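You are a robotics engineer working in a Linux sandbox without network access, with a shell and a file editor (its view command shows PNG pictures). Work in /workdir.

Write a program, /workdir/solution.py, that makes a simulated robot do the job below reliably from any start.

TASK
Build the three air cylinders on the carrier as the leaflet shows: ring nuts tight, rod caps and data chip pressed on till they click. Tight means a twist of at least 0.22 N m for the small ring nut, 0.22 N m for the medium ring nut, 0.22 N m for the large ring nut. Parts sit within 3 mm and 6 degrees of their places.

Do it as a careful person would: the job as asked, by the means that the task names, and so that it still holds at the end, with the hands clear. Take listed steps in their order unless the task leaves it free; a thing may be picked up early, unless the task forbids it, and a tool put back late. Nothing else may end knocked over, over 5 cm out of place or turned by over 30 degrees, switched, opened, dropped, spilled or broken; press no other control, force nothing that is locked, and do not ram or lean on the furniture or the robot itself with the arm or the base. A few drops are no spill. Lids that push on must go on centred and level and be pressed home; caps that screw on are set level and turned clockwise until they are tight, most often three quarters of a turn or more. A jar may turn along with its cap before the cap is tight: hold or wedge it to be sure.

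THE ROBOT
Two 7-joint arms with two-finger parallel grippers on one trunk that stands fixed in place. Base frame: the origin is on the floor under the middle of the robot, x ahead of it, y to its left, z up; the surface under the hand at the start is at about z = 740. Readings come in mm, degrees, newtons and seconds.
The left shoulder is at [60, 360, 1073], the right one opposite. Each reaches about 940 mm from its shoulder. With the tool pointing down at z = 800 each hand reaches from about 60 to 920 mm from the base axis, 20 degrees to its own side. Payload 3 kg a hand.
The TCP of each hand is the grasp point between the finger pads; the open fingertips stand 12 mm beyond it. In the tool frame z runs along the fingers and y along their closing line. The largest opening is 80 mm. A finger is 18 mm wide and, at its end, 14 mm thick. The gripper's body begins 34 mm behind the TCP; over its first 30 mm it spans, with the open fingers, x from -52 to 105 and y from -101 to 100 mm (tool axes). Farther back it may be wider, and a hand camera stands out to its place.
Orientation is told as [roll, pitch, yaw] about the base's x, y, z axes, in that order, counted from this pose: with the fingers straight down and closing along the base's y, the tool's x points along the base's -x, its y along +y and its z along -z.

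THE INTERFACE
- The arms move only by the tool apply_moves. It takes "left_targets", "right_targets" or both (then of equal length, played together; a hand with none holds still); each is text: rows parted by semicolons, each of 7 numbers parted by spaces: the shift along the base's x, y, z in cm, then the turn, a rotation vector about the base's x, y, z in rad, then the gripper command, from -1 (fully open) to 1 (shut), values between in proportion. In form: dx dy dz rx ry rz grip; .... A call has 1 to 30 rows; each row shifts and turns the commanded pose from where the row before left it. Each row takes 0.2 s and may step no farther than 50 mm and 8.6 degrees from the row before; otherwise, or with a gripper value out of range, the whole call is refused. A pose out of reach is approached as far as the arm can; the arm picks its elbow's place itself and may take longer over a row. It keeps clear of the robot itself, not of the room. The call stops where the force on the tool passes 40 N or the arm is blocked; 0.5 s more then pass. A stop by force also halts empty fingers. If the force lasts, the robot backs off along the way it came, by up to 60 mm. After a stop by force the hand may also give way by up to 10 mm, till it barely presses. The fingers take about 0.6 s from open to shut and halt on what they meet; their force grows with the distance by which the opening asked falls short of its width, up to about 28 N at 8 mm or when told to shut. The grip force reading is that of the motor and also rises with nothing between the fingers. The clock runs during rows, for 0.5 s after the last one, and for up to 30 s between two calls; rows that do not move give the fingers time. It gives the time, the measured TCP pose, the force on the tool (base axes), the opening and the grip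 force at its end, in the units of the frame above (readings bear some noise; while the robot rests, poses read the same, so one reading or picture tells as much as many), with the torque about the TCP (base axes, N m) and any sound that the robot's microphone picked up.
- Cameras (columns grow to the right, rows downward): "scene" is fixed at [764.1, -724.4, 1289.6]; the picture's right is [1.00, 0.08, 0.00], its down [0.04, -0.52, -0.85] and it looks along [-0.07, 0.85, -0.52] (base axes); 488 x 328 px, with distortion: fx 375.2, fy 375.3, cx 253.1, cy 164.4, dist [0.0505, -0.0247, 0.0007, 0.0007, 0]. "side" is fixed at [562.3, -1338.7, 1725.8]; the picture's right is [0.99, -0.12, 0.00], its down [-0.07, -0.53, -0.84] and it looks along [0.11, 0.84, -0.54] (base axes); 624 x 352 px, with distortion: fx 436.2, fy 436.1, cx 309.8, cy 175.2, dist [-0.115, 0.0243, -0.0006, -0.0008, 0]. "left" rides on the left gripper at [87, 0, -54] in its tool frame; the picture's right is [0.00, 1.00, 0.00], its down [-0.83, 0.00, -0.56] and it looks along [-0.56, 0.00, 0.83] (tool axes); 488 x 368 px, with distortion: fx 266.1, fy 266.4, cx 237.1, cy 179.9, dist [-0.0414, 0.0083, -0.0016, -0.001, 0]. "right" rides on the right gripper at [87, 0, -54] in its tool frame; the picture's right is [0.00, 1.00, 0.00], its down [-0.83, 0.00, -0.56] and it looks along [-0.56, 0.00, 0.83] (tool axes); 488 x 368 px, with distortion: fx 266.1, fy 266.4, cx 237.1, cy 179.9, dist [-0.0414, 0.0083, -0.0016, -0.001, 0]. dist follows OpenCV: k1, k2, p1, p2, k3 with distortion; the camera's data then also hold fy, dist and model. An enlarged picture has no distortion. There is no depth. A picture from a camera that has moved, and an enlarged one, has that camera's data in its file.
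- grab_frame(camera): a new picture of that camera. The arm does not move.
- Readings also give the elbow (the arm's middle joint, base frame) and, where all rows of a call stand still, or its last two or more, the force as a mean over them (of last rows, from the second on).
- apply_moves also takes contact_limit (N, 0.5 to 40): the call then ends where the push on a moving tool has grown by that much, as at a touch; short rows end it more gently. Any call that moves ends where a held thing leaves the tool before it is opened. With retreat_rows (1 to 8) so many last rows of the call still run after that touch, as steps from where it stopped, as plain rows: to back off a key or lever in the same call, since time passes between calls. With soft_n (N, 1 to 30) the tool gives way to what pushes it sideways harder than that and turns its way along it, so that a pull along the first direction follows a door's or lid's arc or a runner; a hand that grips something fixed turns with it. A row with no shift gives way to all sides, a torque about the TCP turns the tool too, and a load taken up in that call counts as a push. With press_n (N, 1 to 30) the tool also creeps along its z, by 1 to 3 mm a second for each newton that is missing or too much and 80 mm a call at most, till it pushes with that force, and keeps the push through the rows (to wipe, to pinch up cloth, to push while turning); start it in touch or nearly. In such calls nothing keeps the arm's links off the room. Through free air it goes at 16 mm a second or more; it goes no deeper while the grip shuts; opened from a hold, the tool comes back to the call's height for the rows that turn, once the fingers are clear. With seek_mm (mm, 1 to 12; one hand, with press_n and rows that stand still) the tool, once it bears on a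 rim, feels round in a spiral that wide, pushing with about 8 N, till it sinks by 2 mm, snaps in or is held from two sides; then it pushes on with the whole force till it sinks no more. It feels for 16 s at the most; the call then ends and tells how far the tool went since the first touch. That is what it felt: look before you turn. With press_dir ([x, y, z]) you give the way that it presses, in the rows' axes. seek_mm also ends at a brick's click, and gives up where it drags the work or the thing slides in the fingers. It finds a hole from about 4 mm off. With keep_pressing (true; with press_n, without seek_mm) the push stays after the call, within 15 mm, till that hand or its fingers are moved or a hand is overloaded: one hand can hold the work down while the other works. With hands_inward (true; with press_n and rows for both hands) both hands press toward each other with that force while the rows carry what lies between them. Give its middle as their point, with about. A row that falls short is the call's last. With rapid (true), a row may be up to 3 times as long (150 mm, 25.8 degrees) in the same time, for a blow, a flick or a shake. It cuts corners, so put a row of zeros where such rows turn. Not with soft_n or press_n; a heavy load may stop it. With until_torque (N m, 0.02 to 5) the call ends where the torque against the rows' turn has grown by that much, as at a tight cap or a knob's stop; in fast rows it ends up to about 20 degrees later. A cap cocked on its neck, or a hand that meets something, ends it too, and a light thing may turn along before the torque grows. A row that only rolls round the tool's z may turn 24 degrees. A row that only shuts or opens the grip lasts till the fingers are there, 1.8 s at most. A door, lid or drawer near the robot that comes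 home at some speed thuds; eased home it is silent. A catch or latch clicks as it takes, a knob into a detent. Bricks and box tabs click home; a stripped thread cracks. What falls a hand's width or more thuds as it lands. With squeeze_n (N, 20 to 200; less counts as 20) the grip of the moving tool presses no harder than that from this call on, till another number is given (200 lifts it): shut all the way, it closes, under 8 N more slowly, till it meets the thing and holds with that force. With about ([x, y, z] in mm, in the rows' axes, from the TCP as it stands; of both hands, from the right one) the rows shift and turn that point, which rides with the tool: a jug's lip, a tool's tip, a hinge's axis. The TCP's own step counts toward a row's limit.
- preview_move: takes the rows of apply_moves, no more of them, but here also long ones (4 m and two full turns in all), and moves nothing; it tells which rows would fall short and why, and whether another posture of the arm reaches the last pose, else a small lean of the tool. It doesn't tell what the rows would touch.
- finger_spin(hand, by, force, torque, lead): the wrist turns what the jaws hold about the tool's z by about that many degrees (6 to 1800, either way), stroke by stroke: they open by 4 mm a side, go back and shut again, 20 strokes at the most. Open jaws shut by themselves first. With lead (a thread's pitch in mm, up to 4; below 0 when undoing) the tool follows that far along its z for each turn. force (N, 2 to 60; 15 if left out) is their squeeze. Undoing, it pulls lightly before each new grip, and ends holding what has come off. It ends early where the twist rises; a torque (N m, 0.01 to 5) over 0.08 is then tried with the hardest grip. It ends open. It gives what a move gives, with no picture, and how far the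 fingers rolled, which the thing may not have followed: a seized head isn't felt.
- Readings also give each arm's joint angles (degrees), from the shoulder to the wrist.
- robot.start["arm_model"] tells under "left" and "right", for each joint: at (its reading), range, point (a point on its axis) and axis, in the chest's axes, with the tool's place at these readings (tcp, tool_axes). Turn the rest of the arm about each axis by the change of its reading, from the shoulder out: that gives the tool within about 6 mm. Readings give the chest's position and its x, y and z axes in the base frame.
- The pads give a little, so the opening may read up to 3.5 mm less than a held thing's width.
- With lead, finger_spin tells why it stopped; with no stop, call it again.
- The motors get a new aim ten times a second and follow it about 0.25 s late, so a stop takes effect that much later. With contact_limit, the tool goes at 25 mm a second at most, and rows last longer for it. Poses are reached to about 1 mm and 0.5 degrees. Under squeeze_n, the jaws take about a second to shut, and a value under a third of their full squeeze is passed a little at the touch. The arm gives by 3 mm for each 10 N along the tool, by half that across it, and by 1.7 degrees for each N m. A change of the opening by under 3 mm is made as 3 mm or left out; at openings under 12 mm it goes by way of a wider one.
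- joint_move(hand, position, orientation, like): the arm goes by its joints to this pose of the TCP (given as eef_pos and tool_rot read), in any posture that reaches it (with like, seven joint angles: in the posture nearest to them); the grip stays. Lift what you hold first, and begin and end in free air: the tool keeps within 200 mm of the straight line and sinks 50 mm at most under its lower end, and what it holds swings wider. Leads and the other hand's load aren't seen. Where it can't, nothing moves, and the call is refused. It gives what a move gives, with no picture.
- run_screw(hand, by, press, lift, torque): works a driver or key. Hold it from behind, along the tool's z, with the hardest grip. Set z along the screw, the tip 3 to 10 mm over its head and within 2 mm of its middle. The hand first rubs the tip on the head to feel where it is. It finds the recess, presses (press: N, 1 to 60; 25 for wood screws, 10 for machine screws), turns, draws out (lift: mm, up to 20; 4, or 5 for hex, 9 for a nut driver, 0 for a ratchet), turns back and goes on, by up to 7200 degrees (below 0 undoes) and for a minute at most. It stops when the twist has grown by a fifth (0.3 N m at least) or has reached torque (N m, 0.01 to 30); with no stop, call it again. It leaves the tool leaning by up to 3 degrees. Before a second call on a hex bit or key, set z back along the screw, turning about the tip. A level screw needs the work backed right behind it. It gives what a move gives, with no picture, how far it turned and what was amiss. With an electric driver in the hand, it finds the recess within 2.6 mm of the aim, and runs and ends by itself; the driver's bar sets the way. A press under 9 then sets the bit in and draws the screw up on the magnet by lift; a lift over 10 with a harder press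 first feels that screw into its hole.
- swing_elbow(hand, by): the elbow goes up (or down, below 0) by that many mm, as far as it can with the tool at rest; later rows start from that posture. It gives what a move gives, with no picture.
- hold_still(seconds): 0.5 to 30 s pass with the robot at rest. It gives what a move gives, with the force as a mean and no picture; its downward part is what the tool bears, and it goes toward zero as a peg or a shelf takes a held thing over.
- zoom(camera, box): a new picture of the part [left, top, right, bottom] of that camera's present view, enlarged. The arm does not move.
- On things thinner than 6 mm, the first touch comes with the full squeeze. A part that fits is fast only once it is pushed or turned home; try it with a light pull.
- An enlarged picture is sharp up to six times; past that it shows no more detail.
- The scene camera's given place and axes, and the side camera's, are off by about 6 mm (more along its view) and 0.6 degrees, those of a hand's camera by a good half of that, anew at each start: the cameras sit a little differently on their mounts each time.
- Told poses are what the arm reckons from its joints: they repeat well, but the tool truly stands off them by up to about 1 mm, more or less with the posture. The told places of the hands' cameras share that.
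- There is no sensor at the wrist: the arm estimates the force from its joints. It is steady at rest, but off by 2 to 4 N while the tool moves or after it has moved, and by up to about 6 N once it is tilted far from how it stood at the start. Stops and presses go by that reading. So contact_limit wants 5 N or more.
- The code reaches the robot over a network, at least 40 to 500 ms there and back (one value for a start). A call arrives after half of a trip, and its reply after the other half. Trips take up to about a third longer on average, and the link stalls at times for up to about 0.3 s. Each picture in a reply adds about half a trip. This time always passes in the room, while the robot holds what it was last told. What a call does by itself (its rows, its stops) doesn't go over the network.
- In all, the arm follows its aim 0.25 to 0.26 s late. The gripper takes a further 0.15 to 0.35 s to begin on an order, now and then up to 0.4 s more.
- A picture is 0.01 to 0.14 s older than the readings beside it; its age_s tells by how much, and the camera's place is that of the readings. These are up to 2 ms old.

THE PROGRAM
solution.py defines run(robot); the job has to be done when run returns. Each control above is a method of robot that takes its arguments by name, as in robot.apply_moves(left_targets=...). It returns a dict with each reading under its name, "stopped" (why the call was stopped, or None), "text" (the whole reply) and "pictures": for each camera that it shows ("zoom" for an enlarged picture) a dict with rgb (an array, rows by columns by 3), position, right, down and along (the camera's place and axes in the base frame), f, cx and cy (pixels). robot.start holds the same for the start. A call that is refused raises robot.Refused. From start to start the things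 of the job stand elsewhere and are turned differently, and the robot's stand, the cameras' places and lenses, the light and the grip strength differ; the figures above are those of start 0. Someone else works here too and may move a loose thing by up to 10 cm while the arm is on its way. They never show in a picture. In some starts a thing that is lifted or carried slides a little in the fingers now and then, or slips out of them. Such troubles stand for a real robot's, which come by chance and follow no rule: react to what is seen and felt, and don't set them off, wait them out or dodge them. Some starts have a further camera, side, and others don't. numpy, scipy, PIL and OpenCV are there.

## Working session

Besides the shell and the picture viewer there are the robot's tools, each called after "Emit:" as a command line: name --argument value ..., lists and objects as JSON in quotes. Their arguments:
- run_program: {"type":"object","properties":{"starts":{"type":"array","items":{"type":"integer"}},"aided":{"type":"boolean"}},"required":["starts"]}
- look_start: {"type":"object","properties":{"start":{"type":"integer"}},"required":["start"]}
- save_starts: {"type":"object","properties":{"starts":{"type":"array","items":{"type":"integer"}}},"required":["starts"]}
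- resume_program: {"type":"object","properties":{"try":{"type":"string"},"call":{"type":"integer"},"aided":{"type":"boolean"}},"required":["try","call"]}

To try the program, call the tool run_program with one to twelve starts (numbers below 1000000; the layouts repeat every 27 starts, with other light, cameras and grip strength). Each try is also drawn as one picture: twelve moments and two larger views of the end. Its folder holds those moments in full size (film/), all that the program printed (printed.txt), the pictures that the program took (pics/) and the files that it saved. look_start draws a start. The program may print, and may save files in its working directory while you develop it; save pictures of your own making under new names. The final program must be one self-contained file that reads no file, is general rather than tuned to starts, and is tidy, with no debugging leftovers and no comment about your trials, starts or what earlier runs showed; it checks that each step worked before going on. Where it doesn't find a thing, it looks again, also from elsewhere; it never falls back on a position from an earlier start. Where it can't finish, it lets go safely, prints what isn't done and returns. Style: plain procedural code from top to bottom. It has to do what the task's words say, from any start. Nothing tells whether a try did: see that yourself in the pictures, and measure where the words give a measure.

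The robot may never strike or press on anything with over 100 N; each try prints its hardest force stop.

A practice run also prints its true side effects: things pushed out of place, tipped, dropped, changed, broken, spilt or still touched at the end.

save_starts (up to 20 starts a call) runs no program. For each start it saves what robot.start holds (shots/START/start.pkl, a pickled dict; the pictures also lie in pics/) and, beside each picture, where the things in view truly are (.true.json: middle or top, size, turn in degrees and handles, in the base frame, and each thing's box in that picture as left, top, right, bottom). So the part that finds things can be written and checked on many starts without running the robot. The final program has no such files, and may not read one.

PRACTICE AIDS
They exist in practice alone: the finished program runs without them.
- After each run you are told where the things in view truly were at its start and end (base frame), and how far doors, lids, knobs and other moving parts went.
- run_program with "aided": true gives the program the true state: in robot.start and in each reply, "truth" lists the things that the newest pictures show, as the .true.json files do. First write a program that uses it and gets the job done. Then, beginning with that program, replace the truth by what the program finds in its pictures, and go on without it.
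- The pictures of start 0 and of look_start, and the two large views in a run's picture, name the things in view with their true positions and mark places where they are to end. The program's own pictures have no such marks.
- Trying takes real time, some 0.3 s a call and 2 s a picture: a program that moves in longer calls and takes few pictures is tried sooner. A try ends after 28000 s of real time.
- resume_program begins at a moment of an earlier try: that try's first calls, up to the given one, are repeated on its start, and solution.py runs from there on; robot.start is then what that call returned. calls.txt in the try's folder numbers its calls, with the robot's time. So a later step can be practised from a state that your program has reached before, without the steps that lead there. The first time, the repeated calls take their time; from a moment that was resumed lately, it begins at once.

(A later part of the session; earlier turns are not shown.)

```bash
cd /workdir && cat src/30_motion.py src/40_plan.py src/45_calib.py
```

```text
# ---------------------------------------------------------------- moving the arms

def reading(hand, name):
    return np.array(world.reply[f"{hand}_{name}"], float)


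def opening_of(hand):
    return float(reading(hand, "grip_width"))


def tool_of(hand):
    rotation = Rotation.from_euler("xyz", reading(hand, "tool_rot"), degrees=True)
    return reading(hand, "eef_pos"), rotation.as_matrix() @ TOOL_DOWN


def as_pose(hand, tcp, tool):
    """The pose of a tool near the present one, with the yaw counted on past half a turn."""
    yaw = world.yaw[hand] + wrap(bearing(tool[:, 1]) - 90 - world.yaw[hand])
    return np.array([*tcp, yaw, np.degrees(np.arctan2(tool[:, 2] @ about_z(yaw)[:, 0], -tool[2, 2]))])


def pose_of(hand):
    return as_pose(hand, *tool_of(hand))


def aim_of(hand):
    return as_pose(hand, *world.aim[hand])


def raised(pose, by):
    return pose + np.array([0, 0, by, 0, 0])


def take_reply(hand, reply, astray=False):
    """Notes a reply, and the pose that the next rows will count from."""
    world.reply = reply
    world.heard += [line for line in reply["text"].splitlines() if line.startswith("heard")]
    (tcp, tool), (aim, axes) = tool_of(hand), world.aim[hand]
    free = np.linalg.norm(reading(hand, "wrist_force")) < 5.5
    if astray or reply["stopped"] or (free and (np.linalg.norm(tcp - aim) > 2 or np.abs(tool - axes).max() > .025)):
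        world.aim[hand] = (tcp, tool)


def rows_for(hand, poses):
    """The argument that takes a hand through the poses, one row each."""
    rows, (tcp, tool) = [], world.aim[hand]
    for pose in poses:
        spin = Rotation.from_matrix(tool_axes(pose) @ tool.T).as_rotvec()
        rows.append([*(pose[:3] - tcp) / 10, *spin, 1 - world.opening[hand] / 40])
        tcp, tool = pose[:3], tool_axes(pose)
    return {f"{hand}_targets": "; ".join(" ".join(f"{v:.5f}" for v in row) for row in rows)}


def send(hand, poses, **options):
    """Plays one row per pose. Gives why the arm stopped early, or None."""
    for first in range(0, len(poses), 24):
        some = leg(aim_of(hand), poses[first], 45, 8) + poses[first + 1:first + 24]
        reply = world.robot.apply_moves(**rows_for(hand, some), **options)
        world.aim[hand], world.yaw[hand] = (some[-1][:3], tool_axes(some[-1])), some[-1][3]
        take_reply(hand, reply, "press_n" in options)
        part = world.held[hand]
        if part is not None and ("left the tool" in (reply["stopped"] or "") or opening_of(hand) < part.span - 5):
            world.held[hand], world.opening[hand] = None, min(80.0, part.span + 10)
            part.pos, part.axes = carried(pose_of(hand), part.grip)
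            raise Lost(part, "slipped out of the fingers")
        if world.reply["stopped"]:
            return world.reply["stopped"]
    return None


def leg(start, end, step=36.0, swing=6.5):
    """Poses along a straight line, eased in and out."""
    change = end - start
    length = max(np.linalg.norm(change[:3]) / step, np.hypot(change[3], change[4]) / swing)
    count = int(np.ceil(length))
    weights = np.ones(max(count, 1)) if count < 2 else np.array([.4, *np.ones(count - 1), .45, .15])
    return list(start + np.outer(np.cumsum(weights) / weights.sum(), change))


def move(hand, *waypoints, step=36.0, **options):
    """Moves through the waypoints. Gives why the arm stopped early, or None."""
    poses = [aim_of(hand)]
    for waypoint in waypoints:
        poses += leg(poses[-1], np.array(waypoint, float), step)
    return send(hand, poses[1:] + poses[-1:], **options)


def set_fingers(hand, opening):
    """Opens the fingers to that width, or shuts them on what lies between them."""
    world.opening[hand] = float(np.clip(opening, 0, 80))
    row = f"0 0 0 0 0 0 {1 - world.opening[hand] / 40:.4f}"
    take_reply(hand, world.robot.apply_moves(**{f"{hand}_targets": row}))


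# ---------------------------------------------------------------- room for the hand

def box_surface(low, high, spacing):
    lines = [np.linspace(a, b, int(np.ceil((b - a) / spacing)) + 1) for a, b in zip(low, high)]
    grid = np.stack(np.meshgrid(*lines), -1).reshape(-1, 3)
    return grid[((grid == low) | (grid == high)).any(1)]


BODY = np.vstack([box_surface(low, high, spacing) for low, high, spacing in (
    ([-19, -98, -42], [19, 98, -34], 7), ([-25, -104, -70], [25, 104, -42], 9),
    ([-32, -104, -125], [32, 104, -70], 14), ([-53, -16, -85], [-29, 16, -43], 8),
    ([28, -8, -102], [80, 8, -66], 9), ([75, -17, -86], [115, 17, -58], 8), ([82, -17, -58], [104, 17, -46], 8),
    ([-46, -46, -295], [46, 46, -102], 14))])
WRIST = np.vstack([[[r * np.cos(a), y, r * np.sin(a)] for a in np.arange(0, 6.2, .26) for r, y in
                    [(56, y) for y in range(-56, 127, 14)] + [(r, y) for r in (20, 40) for y in (-62, 130)]],
                   box_surface([0, 55, -46], [200, 135, 46], 15)])


def wrist_of(hand, pose):
    """The wrist's middle: 207 mm behind the TCP and 88 mm off the tool's axis, toward the shoulder."""
    axis = tool_axes(pose)[:, 2]
    back = pose[:3] - 207 * axis
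    toward = SHOULDER[hand] - back
    return back + 88 * unit(toward - axis * (toward @ axis))


def stretch(hand, pose):
    return np.linalg.norm(wrist_of(hand, pose) - SHOULDER[hand])


def forearm_slope(hand, pose):
    """The forearm's angle from the vertical, with the elbow up."""
    length, drop = stretch(hand, pose), (SHOULDER[hand] - wrist_of(hand, pose))[2]
    at_wrist = np.arccos(min(1.0, (length ** 2 + FOREARM ** 2 - UPPER_ARM ** 2) / (2 * length * FOREARM)))
    return np.degrees(np.arccos(drop / length) - at_wrist) - 12


def winding(hand, pose):
    """Roughly the last joint's angle in this pose."""
    return SIDE[hand] * (pose[3] - bearing(pose[:3] - SHOULDER[hand]))


def strain(hand, pose):
    """How awkward a pose is for the arm; infinite where it is out of reach."""
    length, wound = stretch(hand, pose), winding(hand, pose)
    outward, sideways = pose[4] * np.cos(np.radians(wound)), abs(pose[4] * np.sin(np.radians(wound)))
    if not (330 < length < 716 and -201 - abs(pose[4]) / 6 < wound < 100 - .7 * sideways and outward > -48):
        return np.inf
    bend = forearm_slope(hand, pose) - outward
    awkward = abs(wound) / 60 + abs(pose[4]) / 8 + (sideways + max(0.0, -outward)) / 12 + max(0.0, length - 705) / 3
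    return awkward + max(0.0, -bend) / 3 if bend > -24 else np.inf


def forearm_of(hand, pose):
    """The wrist's middle and the forearm's axes: toward the elbow, toward the side of its spine, and across."""
    axis, slope = tool_axes(pose)[:, 2], np.radians(forearm_slope(hand, pose))
    level = unit((SHOULDER[hand] - wrist_of(hand, pose)) * [1, 1, 0])
    along, left = level * np.sin(slope) + UP * np.cos(slope), np.cross(level, UP)
    hinge = np.cross(axis, along)
    hinge = unit(hinge * np.sign(hinge @ left) + .1 * left)
    wrist = pose[:3] - 207 * axis + 88 * unit(np.cross(hinge, axis))
    return wrist, np.array([along, -SIDE[hand] * hinge, np.cross(along, hinge)])


def hand_points(hand, pose, opening):
    """Points all over the fingers, the hand, the wrist and the forearm."""
    fingers = [box_surface(low, high, 5) for low, high in finger_boxes(opening)]
    wrist, axes = forearm_of(hand, pose)
    return np.vstack([pose[:3] + np.vstack(fingers + [BODY]) @ tool_axes(pose).T, wrist + WRIST @ axes])


def columns_of(part):
    """A part as upright columns that stand on the table: rows of x, y, radius and top."""
    slant = np.sqrt(max(0.0, 1 - part.axes[2, 2] ** 2))
    rows = []
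    for r, bottom, top in solids_of(part):
        for z in np.linspace(bottom, top, 2 + int(slant * (top - bottom) / 6)):
            centre = part.pos + z * part.axes[:, 2]
            rows.append([centre[0], centre[1], r, centre[2] + r * slant])
    return np.array(rows[1::2] if slant < .05 and part.axes[2, 2] > 0 else rows)


def obstacles(*leave_out):
    kept = [p for p in world.parts if p.pos is not None and not any(p is q for q in leave_out)]
    return np.vstack([columns_of(p) for p in kept] + [np.zeros((0, 4))])


def leaflet_gap(points):
    if world.leaflet is None:
        return np.full(len(points), np.inf)
    back, across, height = ((points - world.leaflet.pos) @ world.leaflet.axes).T
    sheet = height * np.cos(LEAFLET_SLOPE) - back * np.sin(LEAFLET_SLOPE)
    return np.max([np.abs(across) - LEAFLET_HALF, sheet, height - LEAFLET_LENGTH * np.sin(LEAFLET_SLOPE)], 0)


def carrier_gap(points):
    local = (points - world.carrier.pos) @ world.carrier.axes
    blocks = [(PLATE_MIDDLE, PLATE_HALF, PLATE_TOP), (SOCKET, 12.3, SOCKET_TOP)]
    blocks += [(xy, half, POCKET_TOP) for xy, half in zip(POCKETS, POCKET_HALF)]
    return np.min([np.maximum((np.abs(local[:, :2] - xy) - half).max(1), local[:, 2] - top)
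                   for xy, half, top in blocks], 0)


def clearance(points, columns, far=30.0):
    """The least gap between the points and the parts, the carrier and the leaflet."""
    gap = min(far, leaflet_gap(points).min() - 2)
    points = points[points[:, 2] < max(columns[:, 3].max(initial=0), world.table + POCKET_TOP) + far]
    if not len(points):
        return gap
    low, high = points.min(0) - far, points.max(0) + far
    near = columns[((columns[:, :2] + columns[:, 2:3] > low[:2]) & (columns[:, :2] - columns[:, 2:3] < high[:2])).all(1)
                   & (columns[:, 3] > low[2])]
    aside = np.hypot(points[:, 0, None] - near[:, 0], points[:, 1, None] - near[:, 1]) - near[:, 2]
    gap = np.maximum(aside, points[:, 2, None] - near[:, 3]).min(initial=gap)
    return min(gap, carrier_gap(points).min())


def part_points(part, pos, axes):
    """Points round a part's rims, were it placed so."""
    rims = [ring_edge(r, z, 0, (0, 0), 6)[:, :3] for r, bottom, top in solids_of(part)
            for z in np.linspace(bottom, top, 2 + int((top - bottom) / 12))]
    return pos + np.vstack(rims) @ axes.T


def carried(pose, grip):
    """Where a held part is when the hand stands in this pose: (pos, axes)."""
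    tool = tool_axes(pose)
    return pose[:3] + tool @ grip[0], tool @ grip[1]


def travel_clearance(hand, poses, columns):
    part = world.held[hand]
    gaps = []
    for pose in poses:
        points = hand_points(hand, pose, max(opening_of(hand), world.opening[hand]))
        if part is not None:
            points = np.vstack([points, part_points(part, *carried(pose, part.grip))])
        gaps.append(min(clearance(points, columns), points[:, 2].min() - world.table))
    return min(gaps)


def within_reach(hand, pose):
    """The pose, drawn in toward the shoulder as far as the arm needs it."""
    pose = pose.copy()
    while stretch(hand, pose) > 714:
        pose[:2] -= 2 * unit(pose[:2] - SHOULDER[hand][:2])
    return pose


def lifted_clear(hand, pose, columns, need):
    """The pose, raised until it leaves that much room; None if it never does."""
    for lift in np.arange(0, max(world.table + 330 - pose[2], 1), 12):
        lifted = within_reach(hand, raised(pose, lift))
        if travel_clearance(hand, [lifted], columns) >= need:
            return lifted
    return None


def arch(hand, poses, columns, need):
    """The way through the poses, lifted in one gentle arch over what stands in it; None if there is none."""
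    distance = apart(poses[:, None, :2], poses[:, :2])
    for _ in range(6):
        lifted = [lifted_clear(hand, pose, columns, need) for pose in poses]
        if any(pose is None for pose in lifted):
            return None
        heights = np.array(lifted)[:, 2]
        if (heights == poses[:, 2]).all():
            return np.array([poses[0], *lifted[1:-1], poses[-1]])
        heights = np.max(heights - 1.2 * np.maximum(distance - 20, 0), 1)
        poses[:, 2] = np.minimum(np.maximum.accumulate(heights), np.maximum.accumulate(heights[::-1])[::-1])
    return None


def route(hand, goal):
    """Waypoints across to the goal; the hand makes wide turns with its fingers down.

    A held part is carried low, and as far as may be neither over the carrier nor near the table's edge.
    """
    start, columns, holding = aim_of(hand), obstacles(world.held[hand]), world.held[hand] is not None
    turns = np.array([start[3:], goal[3:]])
    if abs(goal[3] - start[3]) > 45:
        turns = np.array([start[3:], [start[3], 0], [goal[3], 0], goal[3:]])
    turned = np.cumsum([0, *np.linalg.norm(np.diff(turns, axis=0), axis=1) + 1e-6])
    share = np.linspace(0, 1, 2 + int(max(apart(goal, start) / 18, turned[-1] / 9)))
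    line = start + share[:, None] * (goal - start)
    line[:, 3:] = np.stack([np.interp(share * turned[-1], turned, angle) for angle in turns.T], 1)
    if holding:
        slope = 1.2 * np.array([apart(line, start), apart(line, goal)])
        line[:, 2] = np.max([start[2] - slope[0], goal[2] - slope[1], 0 * share + min(start[2], goal[2])], 0)
    else:
        line[:, 2] = np.maximum(line[:, 2], goal[2])
    need = min(18.0, travel_clearance(hand, [raised(line[0], 40), raised(line[-1], 40)], columns) - 1)
    ways = []
    for pull in (0, 60, 130):
        if need > 0 and (not ways or holding and pull < apart(goal, start) / 2):
            poses = arch(hand, line - np.outer(np.sin(np.pi * share), [pull, 0, 0, 0, 0]), columns, need)
            if poses is not None:
                risky = (carrier_gap(poses[:, :3] * [1, 1, 0]) < 25) | (poses[:, 0] < world.front + 50)
                ways.append((np.mean(poses[:, 2] + 100 * risky) + pull / 8, poses))
    if not ways:
        raise Trouble(f"no free way for the {hand} hand")
    return list(min(ways, key=lambda way: way[0])[1])


def in_reach(hand, *goals):
    """Asks the robot whether the arm gets to the first goal on its route, and straight on to the others."""
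    try:
        across = route(hand, goals[0])
    except Trouble:
        return False
    poses = across[:-1:1 + len(across) // 20] + across[-1:] + list(goals)
    return "fall short" not in world.robot.preview_move(**rows_for(hand, poses))["text"]


def travel(hand, goal):
    """Takes the hand to a pose over whatever stands in between."""
    goal = np.array(goal, float)
    start, across = aim_of(hand), np.array(route(hand, goal))
    poses = leg(start, across[0]) if across[0, 2] > start[2] + .5 else []
    steps, stride = np.diff(across, axis=0), 38 if world.held[hand] is None else 22
    effort = np.maximum(np.linalg.norm(steps[:, :3], axis=1) / stride, np.hypot(steps[:, 3], steps[:, 4]) / 7)
    done = np.concatenate([[0], np.cumsum(effort + 1e-6)])
    marks = np.array(leg(np.zeros(5), np.array([done[-1], 0, 0, 0, 0]), 1.0))[:, 0]
    poses += list(np.stack([np.interp(marks, done, column) for column in across.T], 1))
    if across[-1, 2] > goal[2] + .5:
        poses += leg(across[-1], goal)
    stopped = send(hand, poses + [goal])
    if stopped:
        raise Trouble(f"the {hand} arm was stopped on its way ({stopped})")


def parking(hand):
    return np.array([470, 500 * SIDE[hand], world.table + 280, 0, 0])


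def park(hand):
    """Takes a hand out of the other one's way."""
    if np.linalg.norm(aim_of(hand)[:3] - parking(hand)[:3]) > 20:
        travel(hand, parking(hand))


# ---------------------------------------------------------------- calibrating the hand cameras

def pad_outline(opening):
    """The dark pads' lower and outer edges on the camera's side, in the tool's frame."""
    h = opening / 2
    return np.vstack([edge for s in (1, -1) for edge in (
        line_edge([7.5, s * (h + 1.5), 10.6], [7.5, s * (h + 8), 10.6], [0, 0, -1], BLACK, .5),
        line_edge([8.75, s * (h + 9.5), -3], [7.6, s * (h + 9.6), 9], [0, -s, 0], BLACK, 1))])


def solve_mount(views, pad_view):
    """How the camera sits, from views of the carrier and of the pads: (mount, carrier, support)."""
    carrier, told = world.carrier, world.mount[pad_view.hand]
    rows, seen, yaws = [], [], []
    for view in views:
        pos, axes, support = fit_part(carrier, [view], (6, 6, 5, .01, .01, .6), pivot=middle(carrier))
        if support > .5:
            rows.append(np.hstack([-view.tool, np.eye(3)]))
            seen.append(pos - carrier.pos)
            yaws.append(bearing(axes[:, 0]))
    if len(rows) < 3:
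        return None, None, 0.0
    first = np.linalg.lstsq(np.vstack(rows + [np.diag([.02] * 5 + [.2])]), np.concatenate(seen + [np.zeros(6)]),
                            rcond=None)[0]

    def placed(x):
        return carrier.pos + x[6:9], about_z(x[9])

    def carrier_target(view):
        def pixels_for(x, points):
            return project(view, placed(x)[0] + points @ placed(x)[1].T, mounted(view, x))
        return (colour_planes(view, .7), pixels_per_mm(view, carrier.pos),
                lambda x: outline(carrier, *placed(x), view), pixels_for)

    def pad_pixels(x, points):
        return project(pad_view, pad_view.tcp + (points + [0, x[10], 0]) @ pad_view.tool.T, mounted(pad_view, x))

    prior = np.array([*told, 0, 0, 0, np.median(yaws), 0])
    x = prior + np.array([*first[:3], 0, 0, 0, *first[3:], 0, 0])
    spread = np.array([4, 4, 4, .6, .6, .6, 30, 30, 5, 5, 1])
    targets = [carrier_target(view) for view in views]
    x, _ = refine(targets, x, np.concatenate([x[:3], prior[3:]]), spread, (2.0, 1.2))
    pad_edges, pad_planes = pad_outline(pad_view.opening), colour_planes(pad_view, .7)
    rise = np.arange(-12, 12.1, .4)[:, None] * np.array([0, 0, -1, 0, 0, 0, 0, 0, 1, 0, 0])
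    pixel_sets = np.stack([pad_pixels(x + r, pad_edges[:, :3]) for r in rise], 1)
    scores = edge_scores(colour_planes(pad_view, 2.0), pad_edges, lambda p: pad_pixels(x, p), pixel_sets, 20)
    x = x + rise[scores.argmax()]
    targets.append((pad_planes, pixels_per_mm(pad_view, pad_view.tcp), lambda x: pad_edges, pad_pixels))
    x, support = refine(targets, x, prior, spread, (1.5, 1.0, .7, .6))
    return x[:6], make_fixture("carrier", placed(x)[0], x[9]), support


def calibrate(hand):
    """Looks at the carrier from three sides and works out how the hand's camera sits."""
    side, views = SIDE[hand], []
    world.opening[hand] = 44.0
    offset = np.array([-35.0, 0]) if hand == "left" else np.array([-85.0, -85])
    for yaw in (0, 65 * side, -65 * side):
        pose = within_reach(hand, np.array([*on_carrier(offset, 145), yaw, 0]))
        travel(hand, pose)
        spots = ([-12, 45], [0, -50]) if hand == "left" else ([-5, -45],)
        views += [look_at(hand, on_carrier(xy, POCKET_TOP), 62) for xy in spots]
        if yaw == 0:
            pad_view = look_at(hand, pose[:3] - 5 * UP, 32)
    mount, carrier, support = solve_mount(views, pad_view)
    if support < .6:
        raise Trouble(f"the {hand} camera could not be calibrated on the carrier")
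    world.mount[hand], world.carrier, world.table = mount, carrier, carrier.pos[2]
```

```bash
cd /workdir && cat src/47_survey.py src/50_handle.py
```

```text
# ---------------------------------------------------------------- finding things

# The tilts from which a part is tried when it may lean on something.
LEANS = (0, 10, 20, 32, 45, 60, 75, 90, 105, 125, 150, 180)


def table_spots(xs, ys, step):
    x, y = np.meshgrid(np.arange(*xs, step), np.arange(*ys, step))
    return np.stack([x.ravel(), y.ravel(), np.full(x.size, world.table)], 1)


def open_picture(view):
    """1 where the picture may show something new, 0 where the fingers or known parts cover it."""
    shapes = [view.tcp + box_surface(np.array(low) - 1.5, np.array(high) + 1.5, 99) @ view.tool.T
              for low, high in finger_boxes(view.opening)]
    for part in world.parts:
        for r, *ends in solids_of(part) if part.pos is not None else ():
            rims = np.vstack([ring_edge(r, z, 0, (0, 0), 9)[:, :3] for z in ends])
            shapes.append(part.pos + rims @ part.axes.T)
    mask = np.ones(view.rgb.shape[:2], np.float32)
    for shape in shapes:
        if ((shape - view.eye) @ view.axes[2]).min() > 5:
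            cv2.fillConvexPoly(mask, cv2.convexHull(project(view, shape).astype(np.int32)), 0)
    return cv2.copyMakeBorder(mask[2:-2, 2:-2], 2, 2, 2, 2, cv2.BORDER_CONSTANT, value=0)


def scan(view, outlines, eye, spots, yaws, gap):
    """How well the view bears out each of the outlines at each spot, turned there by its yaw."""
    planes, mask = colour_planes(view, .5), open_picture(view)
    contrast = .3 * np.percentile(planes[..., BRIGHT], 70)
    for edges in outlines:
        across = unit(np.cross(edges[:, 3:6], edges[:, :3] - eye))
        across *= np.where((across * edges[:, 6:9]).sum(1) < 0, -gap, gap)[:, None]
        pairs = np.stack([edges[:, :3] + across, edges[:, :3] - across], 1).astype(np.float32)
        keep = np.arange(len(spots))
        for stride in (max(1, len(edges) // 11), 1):
            colours, scores = edges[::stride, 9], np.zeros(len(spots))
            x, y, z = np.moveaxis(pairs[::stride, :, None], -1, 0)
            for some in np.array_split(keep, 1 + len(keep) * len(colours) // 150000):
                c, s = np.cos(np.radians(yaws[some])), np.sin(np.radians(yaws[some]))
                pixels = project(view, np.stack([x * c - y * s, x * s + y * c, z + 0 * c], -1) + spots[some])
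                values = pick_plane(planes, pixels, colours)
                step = (values[:, 0] - values[:, 1]) / contrast
                step = np.where(colours[:, None] == EITHER, np.abs(step), step)
                scores[some] = (np.tanh(step) * sample(mask, pixels[:, 0])).mean(0)
            keep = np.argsort(-scores)[:max(200, len(spots) // 25)]
        yield scores


def find_fixture(kind, views, xs, step):
    """The carrier or the leaflet, or None if the views do not show it."""
    spots, turns = table_spots(xs, (-300, 550), step), np.arange(-30, 31, step / 2)
    spots, yaws = np.repeat(spots, len(turns), 0), np.tile(turns, len(spots))
    thing, eye = make_fixture(kind, spots[0], 0), np.array([-300.0, 0, 330])
    scores = sum(next(scan(view, [shown_edges(thing, eye, 4)], eye, spots, yaws, .5 * step)) for view in views)
    thing = make_fixture(kind, spots[scores.argmax()], yaws[scores.argmax()])
    thing.pos, thing.axes, support = fit_part(thing, views, (5, 5, .01, .01, .01, 2))
    return thing if scores.max() > .25 and support > .4 else None


def template(part, axes, eye):
    """The outline of a part that is turned so and rests on the table, seen from the spot under its middle."""
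    stand_in, pos = copy(part), resting(part, axes)
    stand_in.foot = part.foot if tilt_of(axes) > 70 else 0.0
    edges = own_outline(stand_in, (eye - pos) @ axes, 4.0 if part.radius > 14 else 2.5)
    edges[:, :9] = (edges[:, :9].reshape(-1, 3) @ axes.T).reshape(-1, 9)
    edges[:, :3] += pos
    return edges


def proposals(view, part, spots, tilt):
    """The likeliest poses in a view of a part that has this tilt: (score, pos, axes)."""
    count = 1 + int(np.sin(np.radians(tilt)) * (59.5 if part.height > 50 else 23.5))
    turns = [about_z(heading) @ turn([0, tilt, 0]) for heading in np.arange(count) * 360 / count]
    facing, eye = bearing((view.eye - spots).T), np.array([220.0, 0, 330])
    scores = np.array(list(scan(view, [template(part, axes, eye) for axes in turns], eye, spots, facing,
                                1.2 if part.kind == "piston" else 2.0)))
    choice, scores, found = scores.argmax(0), scores.max(0), []
    for _ in range(3):
        best = scores.argmax()
        axes = about_z(facing[best]) @ turns[choice[best]]
        found.append((scores[best], spots[best] + resting(part, axes), axes))
        scores[apart(spots, spots[best]) < 22] = 0
    return found


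def recognise(view, part, proposal, free=False):
    """Tries a proposed pose in a close-up: (support, pos, axes, part)."""
    trial = copy(part)
    score, trial.pos, trial.axes = proposal
    if score < .05:
        return 0.0, trial.pos, trial.axes, part
    pos, axes, support = fit_resting(trial, view, 2.0 if free else 1.2, free)
    shown = len(outline(part, pos, axes, view)) / len(own_outline(part, (view.eye - pos) @ axes, 1.2))
    sunk = not free and carrier_gap(part_points(part, pos, axes)).min() < -3
    return min(support * min(1.0, shown / .7), .5 if sunk else 1.0), pos, axes, part


def missing():
    return [part for part in world.parts if part.pos is None]


def loose():
    """The parts that are neither fitted nor held."""
    return [part for part in world.parts if not part.fitted and all(part is not p for p in world.held.values())]


def taken(place, *leave_out):
    """Whether a known part stands at that place."""
    known = obstacles(*leave_out)
    return (apart(known[:, :2], place[:2]) < known[:, 2] + 3).any()


def open_spots(view):
    """Places on the table that the view shows."""
    spots = table_spots((500, 1020), (-420, 720), 2.5)
    spots = spots[in_picture(view, project(view, spots))]
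    back = (spots - world.leaflet.pos) @ world.leaflet.axes[:, 0]
    sight = view.eye + (spots - view.eye) * np.array([.55, .7, .85, 1])[:, None, None]
    covered = (back > -5) & (leaflet_gap(sight.reshape(-1, 3)).reshape(4, -1) < 8).any(0)
    return spots[~covered]


def identify(view, part, place, toppled):
    """Which of the parts of this one's colour a close-up shows, and how it rests: (support, pos, axes, part)."""
    dark = (BLACK, EITHER)
    rivals = [p for p in loose() if (p.colour == part.colour or p.colour in dark and part.colour in dark)
              and (p.pos is None or apart(p.pos, place) < 130 or not toppled)]
    spots = table_spots(place[0] + np.array([-24, 25]), place[1] + np.array([-24, 25]), 1.5)
    best = max((recognise(view, p, proposals(view, p, spots, tilt)[0])
                for p in rivals for tilt in p.tilts[:3 if toppled else 1]), key=lambda found: found[0])
    if toppled and .25 < best[0] < .85:
        leans = sorted((proposals(view, part, spots[::2], tilt)[0] for tilt in LEANS), key=lambda lean: -lean[0])
        for lean in leans[:6]:
            found = recognise(view, part, lean, True) if best[0] < .85 else best
            best = found if found[0] > best[0] + .05 else best
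    return best


def find_parts(hand, toppled=False):
    """Looks for the missing parts from where the hand is; they stand on the table unless they may have toppled."""
    view, tried = grab(hand), []
    spots = open_spots(view)
    spots = spots if toppled else spots[carrier_gap(spots) > 6]
    ranked = [(score, part, pos + axes[:, 2] * part.height / 2) for part in missing()
              for tilt in part.tilts[:3 if toppled else 1] for score, pos, axes in proposals(view, part, spots, tilt)]
    for score, part, place in sorted(ranked, key=lambda r: -r[0]):
        again = any(p is part and apart(place, other) < 12 for p, other in tried)
        if score < (.08 if part.kind == "piston" else .2) or part.pos is not None or taken(place) or again:
            continue
        tried.append((part, place))
        close = look_at(hand, place, max(part.radius + .35 * part.height + 14, 42))
        support, pos, axes, winner = identify(close, part, place, toppled)
        sure = support > (.82 if winner.kind == "rod cap" or winner.pos is not None else .7)
        if sure and not taken(pos + axes[:, 2] * winner.height / 2, winner):
            winner.pos, winner.axes = pos, axes
            tell_ends(winner, close)


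def look_out(hand, x, y, yaw=0.0):
    world.opening[hand] = 80.0
    travel(hand, within_reach(hand, np.array([x, y, world.table + 270, yaw, 0])))


def search(lookouts, toppled=False):
    """Looks round the table from one place after another until every part is found."""
    for hand, x, y, yaw in lookouts:
        if missing():
            park(OTHER[hand])
            look_out(hand, x, y, yaw)
            find_parts(hand, toppled)
    if missing():
        raise Trouble(f"the {missing()[0].name} is nowhere to be seen")


def close_up(hand, part, margin):
    return look_at(hand, middle(part), part.radius + part.height * .35 + margin + 4)


def spot_part(hand, part, shift=3.0):
    """Looks at a resting part from where the hand is and corrects its pose. Gives whether it is there."""
    view, trial = close_up(hand, part, 2.5 * shift), copy(part)
    trial.pos, trial.axes, support = fit_resting(part, view, shift)
    if .2 < support < .6:  # the hand may stand a little higher or lower than the arm tells
        support = max(support, fit_part(trial, [view], (.6, .6, .6, .01, .01, .01))[2] - .1)
    if support > .45:
        part.pos, part.axes = trial.pos, trial.axes
        if world.opening[hand] and not part.fitted:
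            tell_ends(part, view)
    return support > .45


def look_round(place):
    """Checks the loose parts round a place from above, and looks for all that are missing."""
    x, y, _ = place
    hand = "left" if y > -20 else "right"
    near = [(hand, max(x - back, 470), y + aside, yaw)
            for back, aside, yaw in ((100, 0, 0), (60, 80, -40), (60, -80, 40))]
    park(OTHER[hand])
    look_out(*near[0])
    for part in loose():
        if part.pos is not None and apart(part.pos, place) < 150 and not spot_part(hand, part):
            part.pos = None
    search(near + list(LOOKOUTS), True)


def find_again(part):
    """Looks for a lost part, first round the place where it was last."""
    place, part.pos, part.fitted = part.pos, None, False
    for hand in SIDE:
        pose = aim_of(hand)
        if pose[2] < world.table + 150:
            move(hand, within_reach(hand, raised(pose, world.table + 150 - pose[2])))
    look_round(place)


def survey():
    """Finds the carrier, calibrates both cameras on it, and finds the leaflet and the parts."""
    world.carrier = find_fixture("carrier", [grab("left")], (600, 920), 4.0)
    for x, y in ((600, 200), (640, 60), (640, 380)):
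        if world.carrier is None:
            send("right", leg(aim_of("right"), parking("right")))
            send("left", leg(aim_of("left"), np.array([x, y, world.table + 270, 0, 0])))
            world.carrier = find_fixture("carrier", [grab("left")], (600, 920), 4.0)
    if world.carrier is None:
        raise Trouble("the carrier is nowhere to be seen")
    park("left")
    calibrate("right")
    look_out("right", 590, -130)
    calibrate("left")
    views = [grab("right")]
    for x, y in ((600, 300), (680, 170), (680, 420)):
        if world.leaflet is None:
            look_out("left", x, y)
            views.append(grab("left"))
            world.leaflet = find_fixture("leaflet", views, (760, 1100), 6.0)
    if world.leaflet is None:
        raise Trouble("the leaflet is nowhere to be seen")
    find_parts("right")
    find_parts("left")
    search(LOOKOUTS)
    world.front = min(part.pos[0] for part in world.parts)


# ---------------------------------------------------------------- choosing a grasp

def bites(part):
    """Where the fingers can shut on a resting part: at what height on it, on what span, and how far off the TCP.

    One that has toppled can also be pinched endwise, by the rim of its end faces or of a piston's head.
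    """
    if upright(part):
        rows = [(part.hold, part.width, 0, 0, False)]
    else:
        rows = [(at, 2 * next(r for r, _, top in part.solid if top > at), 0, 2, False) for at in part.waists]
        if part.kind == "piston":
            rows += [(6, 12, side * (part.width / 2 + 10.2), 3, True) for side in (1, -1)]
        else:
            rows.append((part.height / 2, part.height, 0, part.width / 2 - 6, True))
    return [SimpleNamespace(at=at, span=span, offset=np.array([x, 0, z]), endwise=endwise, cost=3 * rank)
            for rank, (at, span, x, z, endwise) in enumerate(rows)]


def tips_below(slant):
    """How far the fingertips reach below the TCP when the hand leans so."""
    return 12.2 * np.cos(np.radians(slant)) + 9 * np.sin(np.radians(abs(slant)))


def grasp_pose(part, bite, yaw, pitch, short=0.0, aside=0.0, higher=0.0):
    """The pose that takes a part; the hand may stop a little short of its axis, or stand beside or above it."""
    axis, level = part.axes[:, 2], about_z(yaw)
    point = part.pos + bite.at * axis - tool_axes([0, 0, 0, yaw, pitch]) @ bite.offset
    if upright(part):
        slant = pitch + bearing([axis[2], axis @ level[:, 0]])
        tips, floor = tips_below(slant), 10.8 if part.kind == "guide bush" else 3.0
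        point = part.pos + axis * max(bite.at - max(12.2 - tips, 0) - 3 * (abs(slant) > 4), floor + tips)
        point -= level[:, 0] * (np.sign(slant) * short + 3 * np.sin(np.radians(slant)))
    point[2] = max(point[2] + higher, part.pos[2] - underside(part, part.axes) + 1.5 + tips_below(pitch))
    return np.array([*(point + aside * level[:, 1]), yaw, pitch])


def grasp_room(hand, part, bite, pose, opening, columns):
    """The least gap round the hand while it takes the part."""
    points = np.vstack([hand_points(hand, pose, width) for width in np.arange(opening, bite.span, -20)])
    body = ((points - pose[:3]) @ tool_axes(pose))[:, 2] < -33
    if points[body, 2].min() < world.table + 4:
        return 0.0
    x, y, z = ((points - part.pos) @ part.axes).T
    widest = np.inf if upright(part) or bite.endwise else bite.span / 2 + 2
    gaps = [np.max([np.hypot(x, y) - r, bottom - z, z - top], 0)[body | (r > widest)].min()
            for r, bottom, top in solids_of(part)]
    return min(clearance(points, columns), min(gaps) + 3)


def grip_on(part, tcp, tool):
    return (part.pos - tcp) @ tool, tool.T @ part.axes


def pose_for(grip, pos, yaw):
    """The hand's pose at that yaw which holds a part upright at pos."""
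    lean = grip[1][:, 2]
    pose = np.array([0, 0, 0, yaw, np.degrees(np.arctan2(-lean[0], -lean[2]))])
    pose[4] *= abs(pose[4]) > 1.2 and abs(lean[1]) < .7
    pose[:3] = pos - tool_axes(pose) @ grip[0]
    return pose


def resting_pose(part, grip, place, yaw, tilt=0.0):
    """The pose that rests a held part at a place, as near to that tilt as the table lets the hand lean."""
    pose = pose_for(grip, place, yaw)
    pose[4] = np.clip(pose[4] - np.sign(pose[4]) * tilt, -72, 72)
    while True:
        pos, axes = carried(pose, grip)
        pose[:3] += place + resting(part, axes) - pos
        lacking = place[2] - pose[2] + max(tips_below(pose[4]) + 1.2, (BODY @ -tool_axes(pose)[2]).max() + 5.5)
        if lacking < 5 or abs(pose[4]) < 2:
            return raised(pose, max(lacking, 0))
        pose[4] -= 2 * np.sign(pose[4])


def tilt_left(part, grip):
    """The tilt that is left when a part that is held so is stood up as far as it can be."""
    return tilt_of(carried(resting_pose(part, grip, np.zeros(3), 0.0), grip)[1])


def squared(part, bite, pose):
    """The part as it lies once fingers in this pose have shut on it and turned it square to them."""
    trial, across, axis = copy(part), tool_axes(pose)[:, 1], part.axes[:, 2]
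    square = unit(across * (axis @ across) if bite.endwise else axis - across * (axis @ across))
    rotation = turn(np.degrees(np.cross(axis, square)))
    pivot = part.pos + axis * (bite.at if bite.endwise else (pose[:3] - part.pos) @ axis)
    trial.pos = pivot + rotation @ (part.pos - pivot) - across * ((pivot - pose[:3]) @ across)
    trial.axes = rotation @ part.axes
    return trial


def grasp_options(hand, part, bite, pitch):
    """The hand's grasps at that pitch that are within reach."""
    ahead, axis = bearing(part.pos - SHOULDER[hand]), part.axes[:, 2]
    erect = tilt_of(part.axes) < 3
    direct = erect and hand == "left" and not pitch
    yaws = ahead + SIDE[hand] * np.arange(-207.5, 100, 7.5)
    for yaw in yaws if erect else yaws + wrap(bearing(axis) - yaws[0], 7.5):
        skew = (np.arccos if bite.endwise else np.arcsin)(min(abs(axis @ about_z(yaw)[:, 1]), 1.0))
        if np.degrees(skew) > (16 if part.height > 25 and not upright(part) else 8):
            continue
        pose = grasp_pose(part, bite, yaw, pitch)
        short = 5.0 if pitch and upright(part) and stretch(hand, pose) > 708 else 0.0
        cost = strain(hand, grasp_pose(part, bite, yaw, pitch, short)) + (0 if direct else 9) + np.degrees(skew) / 1.5
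        if cost == np.inf:
            continue
        left = 0.0 if erect else tilt_left(part, grip_on(squared(part, bite, pose), pose[:3], tool_axes(pose)))
        width = bite.span / np.cos(skew) + 18 * np.tan(skew)
        variants = [(16, 0, 0), (9, 0, 0)] + ([(9, 0, 5)] if propped(part) and not upright(part) else [])
        variants += [(9, aside, 0) for aside in (10, -10, 20, -20) if part.height < 20 and width + 2 * abs(aside) < 71]
        for play, aside, higher in variants:
            yield SimpleNamespace(hand=hand, bite=bite, pose=grasp_pose(part, bite, yaw, pitch, short, aside, higher),
                                  width=width, opening=min(80.0, width + play + 2 * abs(aside)), direct=direct,
                                  stands=left < part.steady,
                                  cost=cost + bite.cost + left / 2 + (16 - play) / 3 + abs(aside) / 4 + higher / 2)


def grasps(part, *leave_out, hands=tuple(SIDE), pitches=(0, 12, -12, 22, -22, 27, 32, -32, 42, -42, 50, -50, -58)):
    """Ways to take the part where it rests, best first."""
    columns, found, best = obstacles(part, *leave_out), [], -np.inf
    options = [option for hand in hands for bite in bites(part) for pitch in pitches
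               for option in grasp_options(hand, part, bite, pitch)]
    for grasp in sorted(options, key=lambda option: option.cost):
        if 14.5 - grasp.cost < best - 2:
            break
        grasp.room = room = grasp_room(grasp.hand, part, grasp.bite, grasp.pose, grasp.opening, columns)
        if room > 2:
            grasp.merit = min(room, 12) + min(room, 25) / 10 - 3 * max(0.0, 5 - room) - grasp.cost
            found.append(grasp)
            best = max(best, grasp.merit)
    return sorted(found, key=lambda grasp: -grasp.merit)


def room_for(ways):
    return ways[0].room if ways else 0.0


def hover(part, pose):
    """The pose from which the hand comes down on a part."""
    return raised(pose, max(25.0, columns_of(part)[:, 3].max() + 28 - pose[2]))


# ---------------------------------------------------------------- taking and setting down parts

def check_grip(hand, part):
    """Looks how the part sits in the fingers. Gives whether it was seen there."""
    tcp, tool = tool_of(hand)
    part.pos, part.axes = tcp + tool @ part.grip[0], tool @ part.grip[1]
    view, best = close_up(hand, part, 8), (None, None, 0.0)
    for spread in ((1.5, .7, 1.5, .3, 2, 1.5), (3, .7, 5, .3, 7, 3)):
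        spread = (*spread[:5], spread[5] if part.foot else .01)
        fit = fit_part(part, [view], spread, tool, tcp + 3 * tool[:, 2])
        best = fit if fit[2] > best[2] + .05 else best
        if best[2] > .75:
            break
    if best[2] > .4:
        part.pos, part.axes = best[:2]
        part.grip = grip_on(part, tcp, tool)
    return best[2] > .4


def pick(part, ways):
    """Takes the part with the best grasp that the arm reaches. Gives that grasp, or None if the part lies otherwise."""
    for grasp in ways[:12]:
        park(OTHER[grasp.hand])
        if in_reach(grasp.hand, hover(part, grasp.pose), grasp.pose):
            break
    else:
        raise Trouble(f"neither hand can get at the {part.name}")
    hand, planned, axis = grasp.hand, middle(part), part.axes[:, 2]
    world.opening[hand], part.bite, part.span = grasp.opening, grasp.bite, grasp.bite.span
    travel(hand, hover(part, grasp.pose))
    if not spot_part(hand, part):
        raise Lost(part, "is not where it was")
    if part.axes[:, 2] @ axis < .99:
        return None
    pose = grasp.pose + np.array([*(middle(part) - planned), 0, 0])
    blocked = move(hand, raised(hover(part, pose), -5), pose, step=5, contact_limit=10)
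    if not blocked or pose_of(hand)[2] < pose[2] + 1.5:
        set_fingers(hand, 0)
    if world.opening[hand] or not part.span - 4.5 < opening_of(hand) < grasp.width + 1.3:
        set_fingers(hand, grasp.opening)
        move(hand, hover(part, pose), step=15)
        raise Lost(part, "did not come between the fingers")
    gripped = squared(part, part.bite, pose_of(hand))
    part.pos, part.axes = gripped.pos, gripped.axes
    spot_part(hand, part, .8)
    part.grip, world.held[hand] = grip_on(part, *tool_of(hand)), part
    move(hand, raised(aim_of(hand), 15), step=8)
    check_grip(hand, part)
    return grasp


def let_go(hand, part, rise=30.0):
    part.pos, part.axes = carried(pose_of(hand), part.grip)
    world.held[hand] = None
    set_fingers(hand, part.span + 10)
    move(hand, raised(aim_of(hand), 8), raised(aim_of(hand), rise), step=15)


def ranked_spots(hand, part, tilt, keep_from):
    """Free places on the table for a held part, the roomy and near ones first."""
    columns, spots = obstacles(part), table_spots((world.front, 800), (-240, 600), 15.0)
    gaps = (apart(spots[:, None, :2], columns[:, :2]) - columns[:, 2]).min(1)
    gaps = np.min([gaps, carrier_gap(spots) - 10, leaflet_gap(spots) - 40], 0)
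    gaps -= max(part.radius, part.height / 2 if tilt else 0)
    usable = (gaps > 12) & (np.maximum(apart(spots, SHOULDER["left"]), apart(spots, SHOULDER[hand])) < 770)
    if tilt:
        usable &= spots[:, 0] > world.front + 40
    if keep_from is not None:
        usable &= (apart(spots, keep_from) > 160) & (apart(spots, on_carrier(SOCKET, 0)) > 160)
    spots, gaps = spots[usable], gaps[usable]
    return spots[np.argsort(apart(spots, part.pos) / 40 - np.minimum(gaps, 45))]


def free_spot(hand, part, tilt, keep_from):
    """Where the hand can set its part down at that tilt for the left hand to take it: (place, yaw), or None."""
    columns, stand_in, found = obstacles(part), make_part(part.kind, part.size), []
    for place in ranked_spots(hand, part, tilt, keep_from)[:150:5]:
        yaws, taking = bearing(place - SHOULDER[hand]) + SIDE[hand] * np.arange(-180, 100, 20), None
        poses = [resting_pose(part, part.grip, place, yaw, tilt) for yaw in yaws]
        costs = [strain(hand, pose) + abs(pose[3] - aim_of(hand)[3]) / 30 for pose in poses]
        for cost, pose in sorted(zip(costs, poses), key=lambda option: option[0]):
            stand_in.axes = about_z(bearing(carried(pose, part.grip)[1][:, 2])) @ turn([0, tilt, 0])
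            stand_in.pos = place + resting(part, stand_in.axes)
            room = grasp_room(hand, stand_in, part.bite, pose, part.span + 10, columns) if cost < np.inf else 0.0
            if room > 2 and (tilt or taking is None):
                ways = grasps(stand_in, part, hands=["left"], pitches=(27, -42) if tilt else (0,))
                taking = room_for([way for way in ways if way.stands])
            if room > 2 and taking > 2:
                if min(room, taking) > 8 and in_reach(hand, raised(pose, 14), pose):
                    return place, pose[3]
                found.append((min(room, taking), place, pose))
    for _, place, pose in sorted(found, key=lambda option: -option[0])[:12]:
        if in_reach(hand, raised(pose, 14), pose):
            return place, pose[3]
    return None


def set_down(hand, part, keep_from=None):
    """Stands the held part on a free spot, or lays it there if it cannot be stood up the way it is held."""
    for tilt in part.tilts[:2]:
        spot = free_spot(hand, part, tilt, keep_from) if tilt or tilt_left(part, part.grip) < part.steady else None
        if spot is not None:
            break
    else:
        raise Trouble(f"there is no room to set the {part.name} down")
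    travel(hand, raised(resting_pose(part, part.grip, *spot, tilt), 14))
    seen = check_grip(hand, part)
    pose = resting_pose(part, part.grip, *spot, tilt)
    move(hand, raised(pose, 5), raised(pose, -1), step=2.5, contact_limit=8)
    let_go(hand, part)
    if seen and tilt_of(part.axes) < 5.5:
        part.pos[2], part.axes = world.table, about_z(bearing(part.axes[:, 0]))
    else:
        find_again(part)


def in_the_way(part, room):
    """A loose neighbour that is easier to take than the part and leaves more room once it is gone, or None."""
    near = [p for p in loose() if p is not part and apart(p.pos, part.pos) < 150]
    if room >= 5 or room_for(grasps(part, *near)) <= room + 2:
        return None
    near.sort(key=lambda p: apart(p.pos, part.pos) / p.height)
    return next((p for p in near if room_for(grasps(p)) > room + 2), None)


def fetch(part):
    """Ends with the left hand holding the part upright; first moves it, or a neighbour, where that is needed."""
    for _ in range(9):
        ways = grasps(part)
        if room_for(ways) < 8:
            look_round(part.pos)
            ways = grasps(part)
        neighbour = in_the_way(part, room_for(ways))
        if neighbour is not None:
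            if grasp := pick(neighbour, grasps(neighbour)):
                set_down(grasp.hand, neighbour, part.pos)
        elif grasp := pick(part, ways):
            if grasp.direct:
                return
            set_down(grasp.hand, part)
    raise Trouble(f"the {part.name} cannot be taken upright")
```

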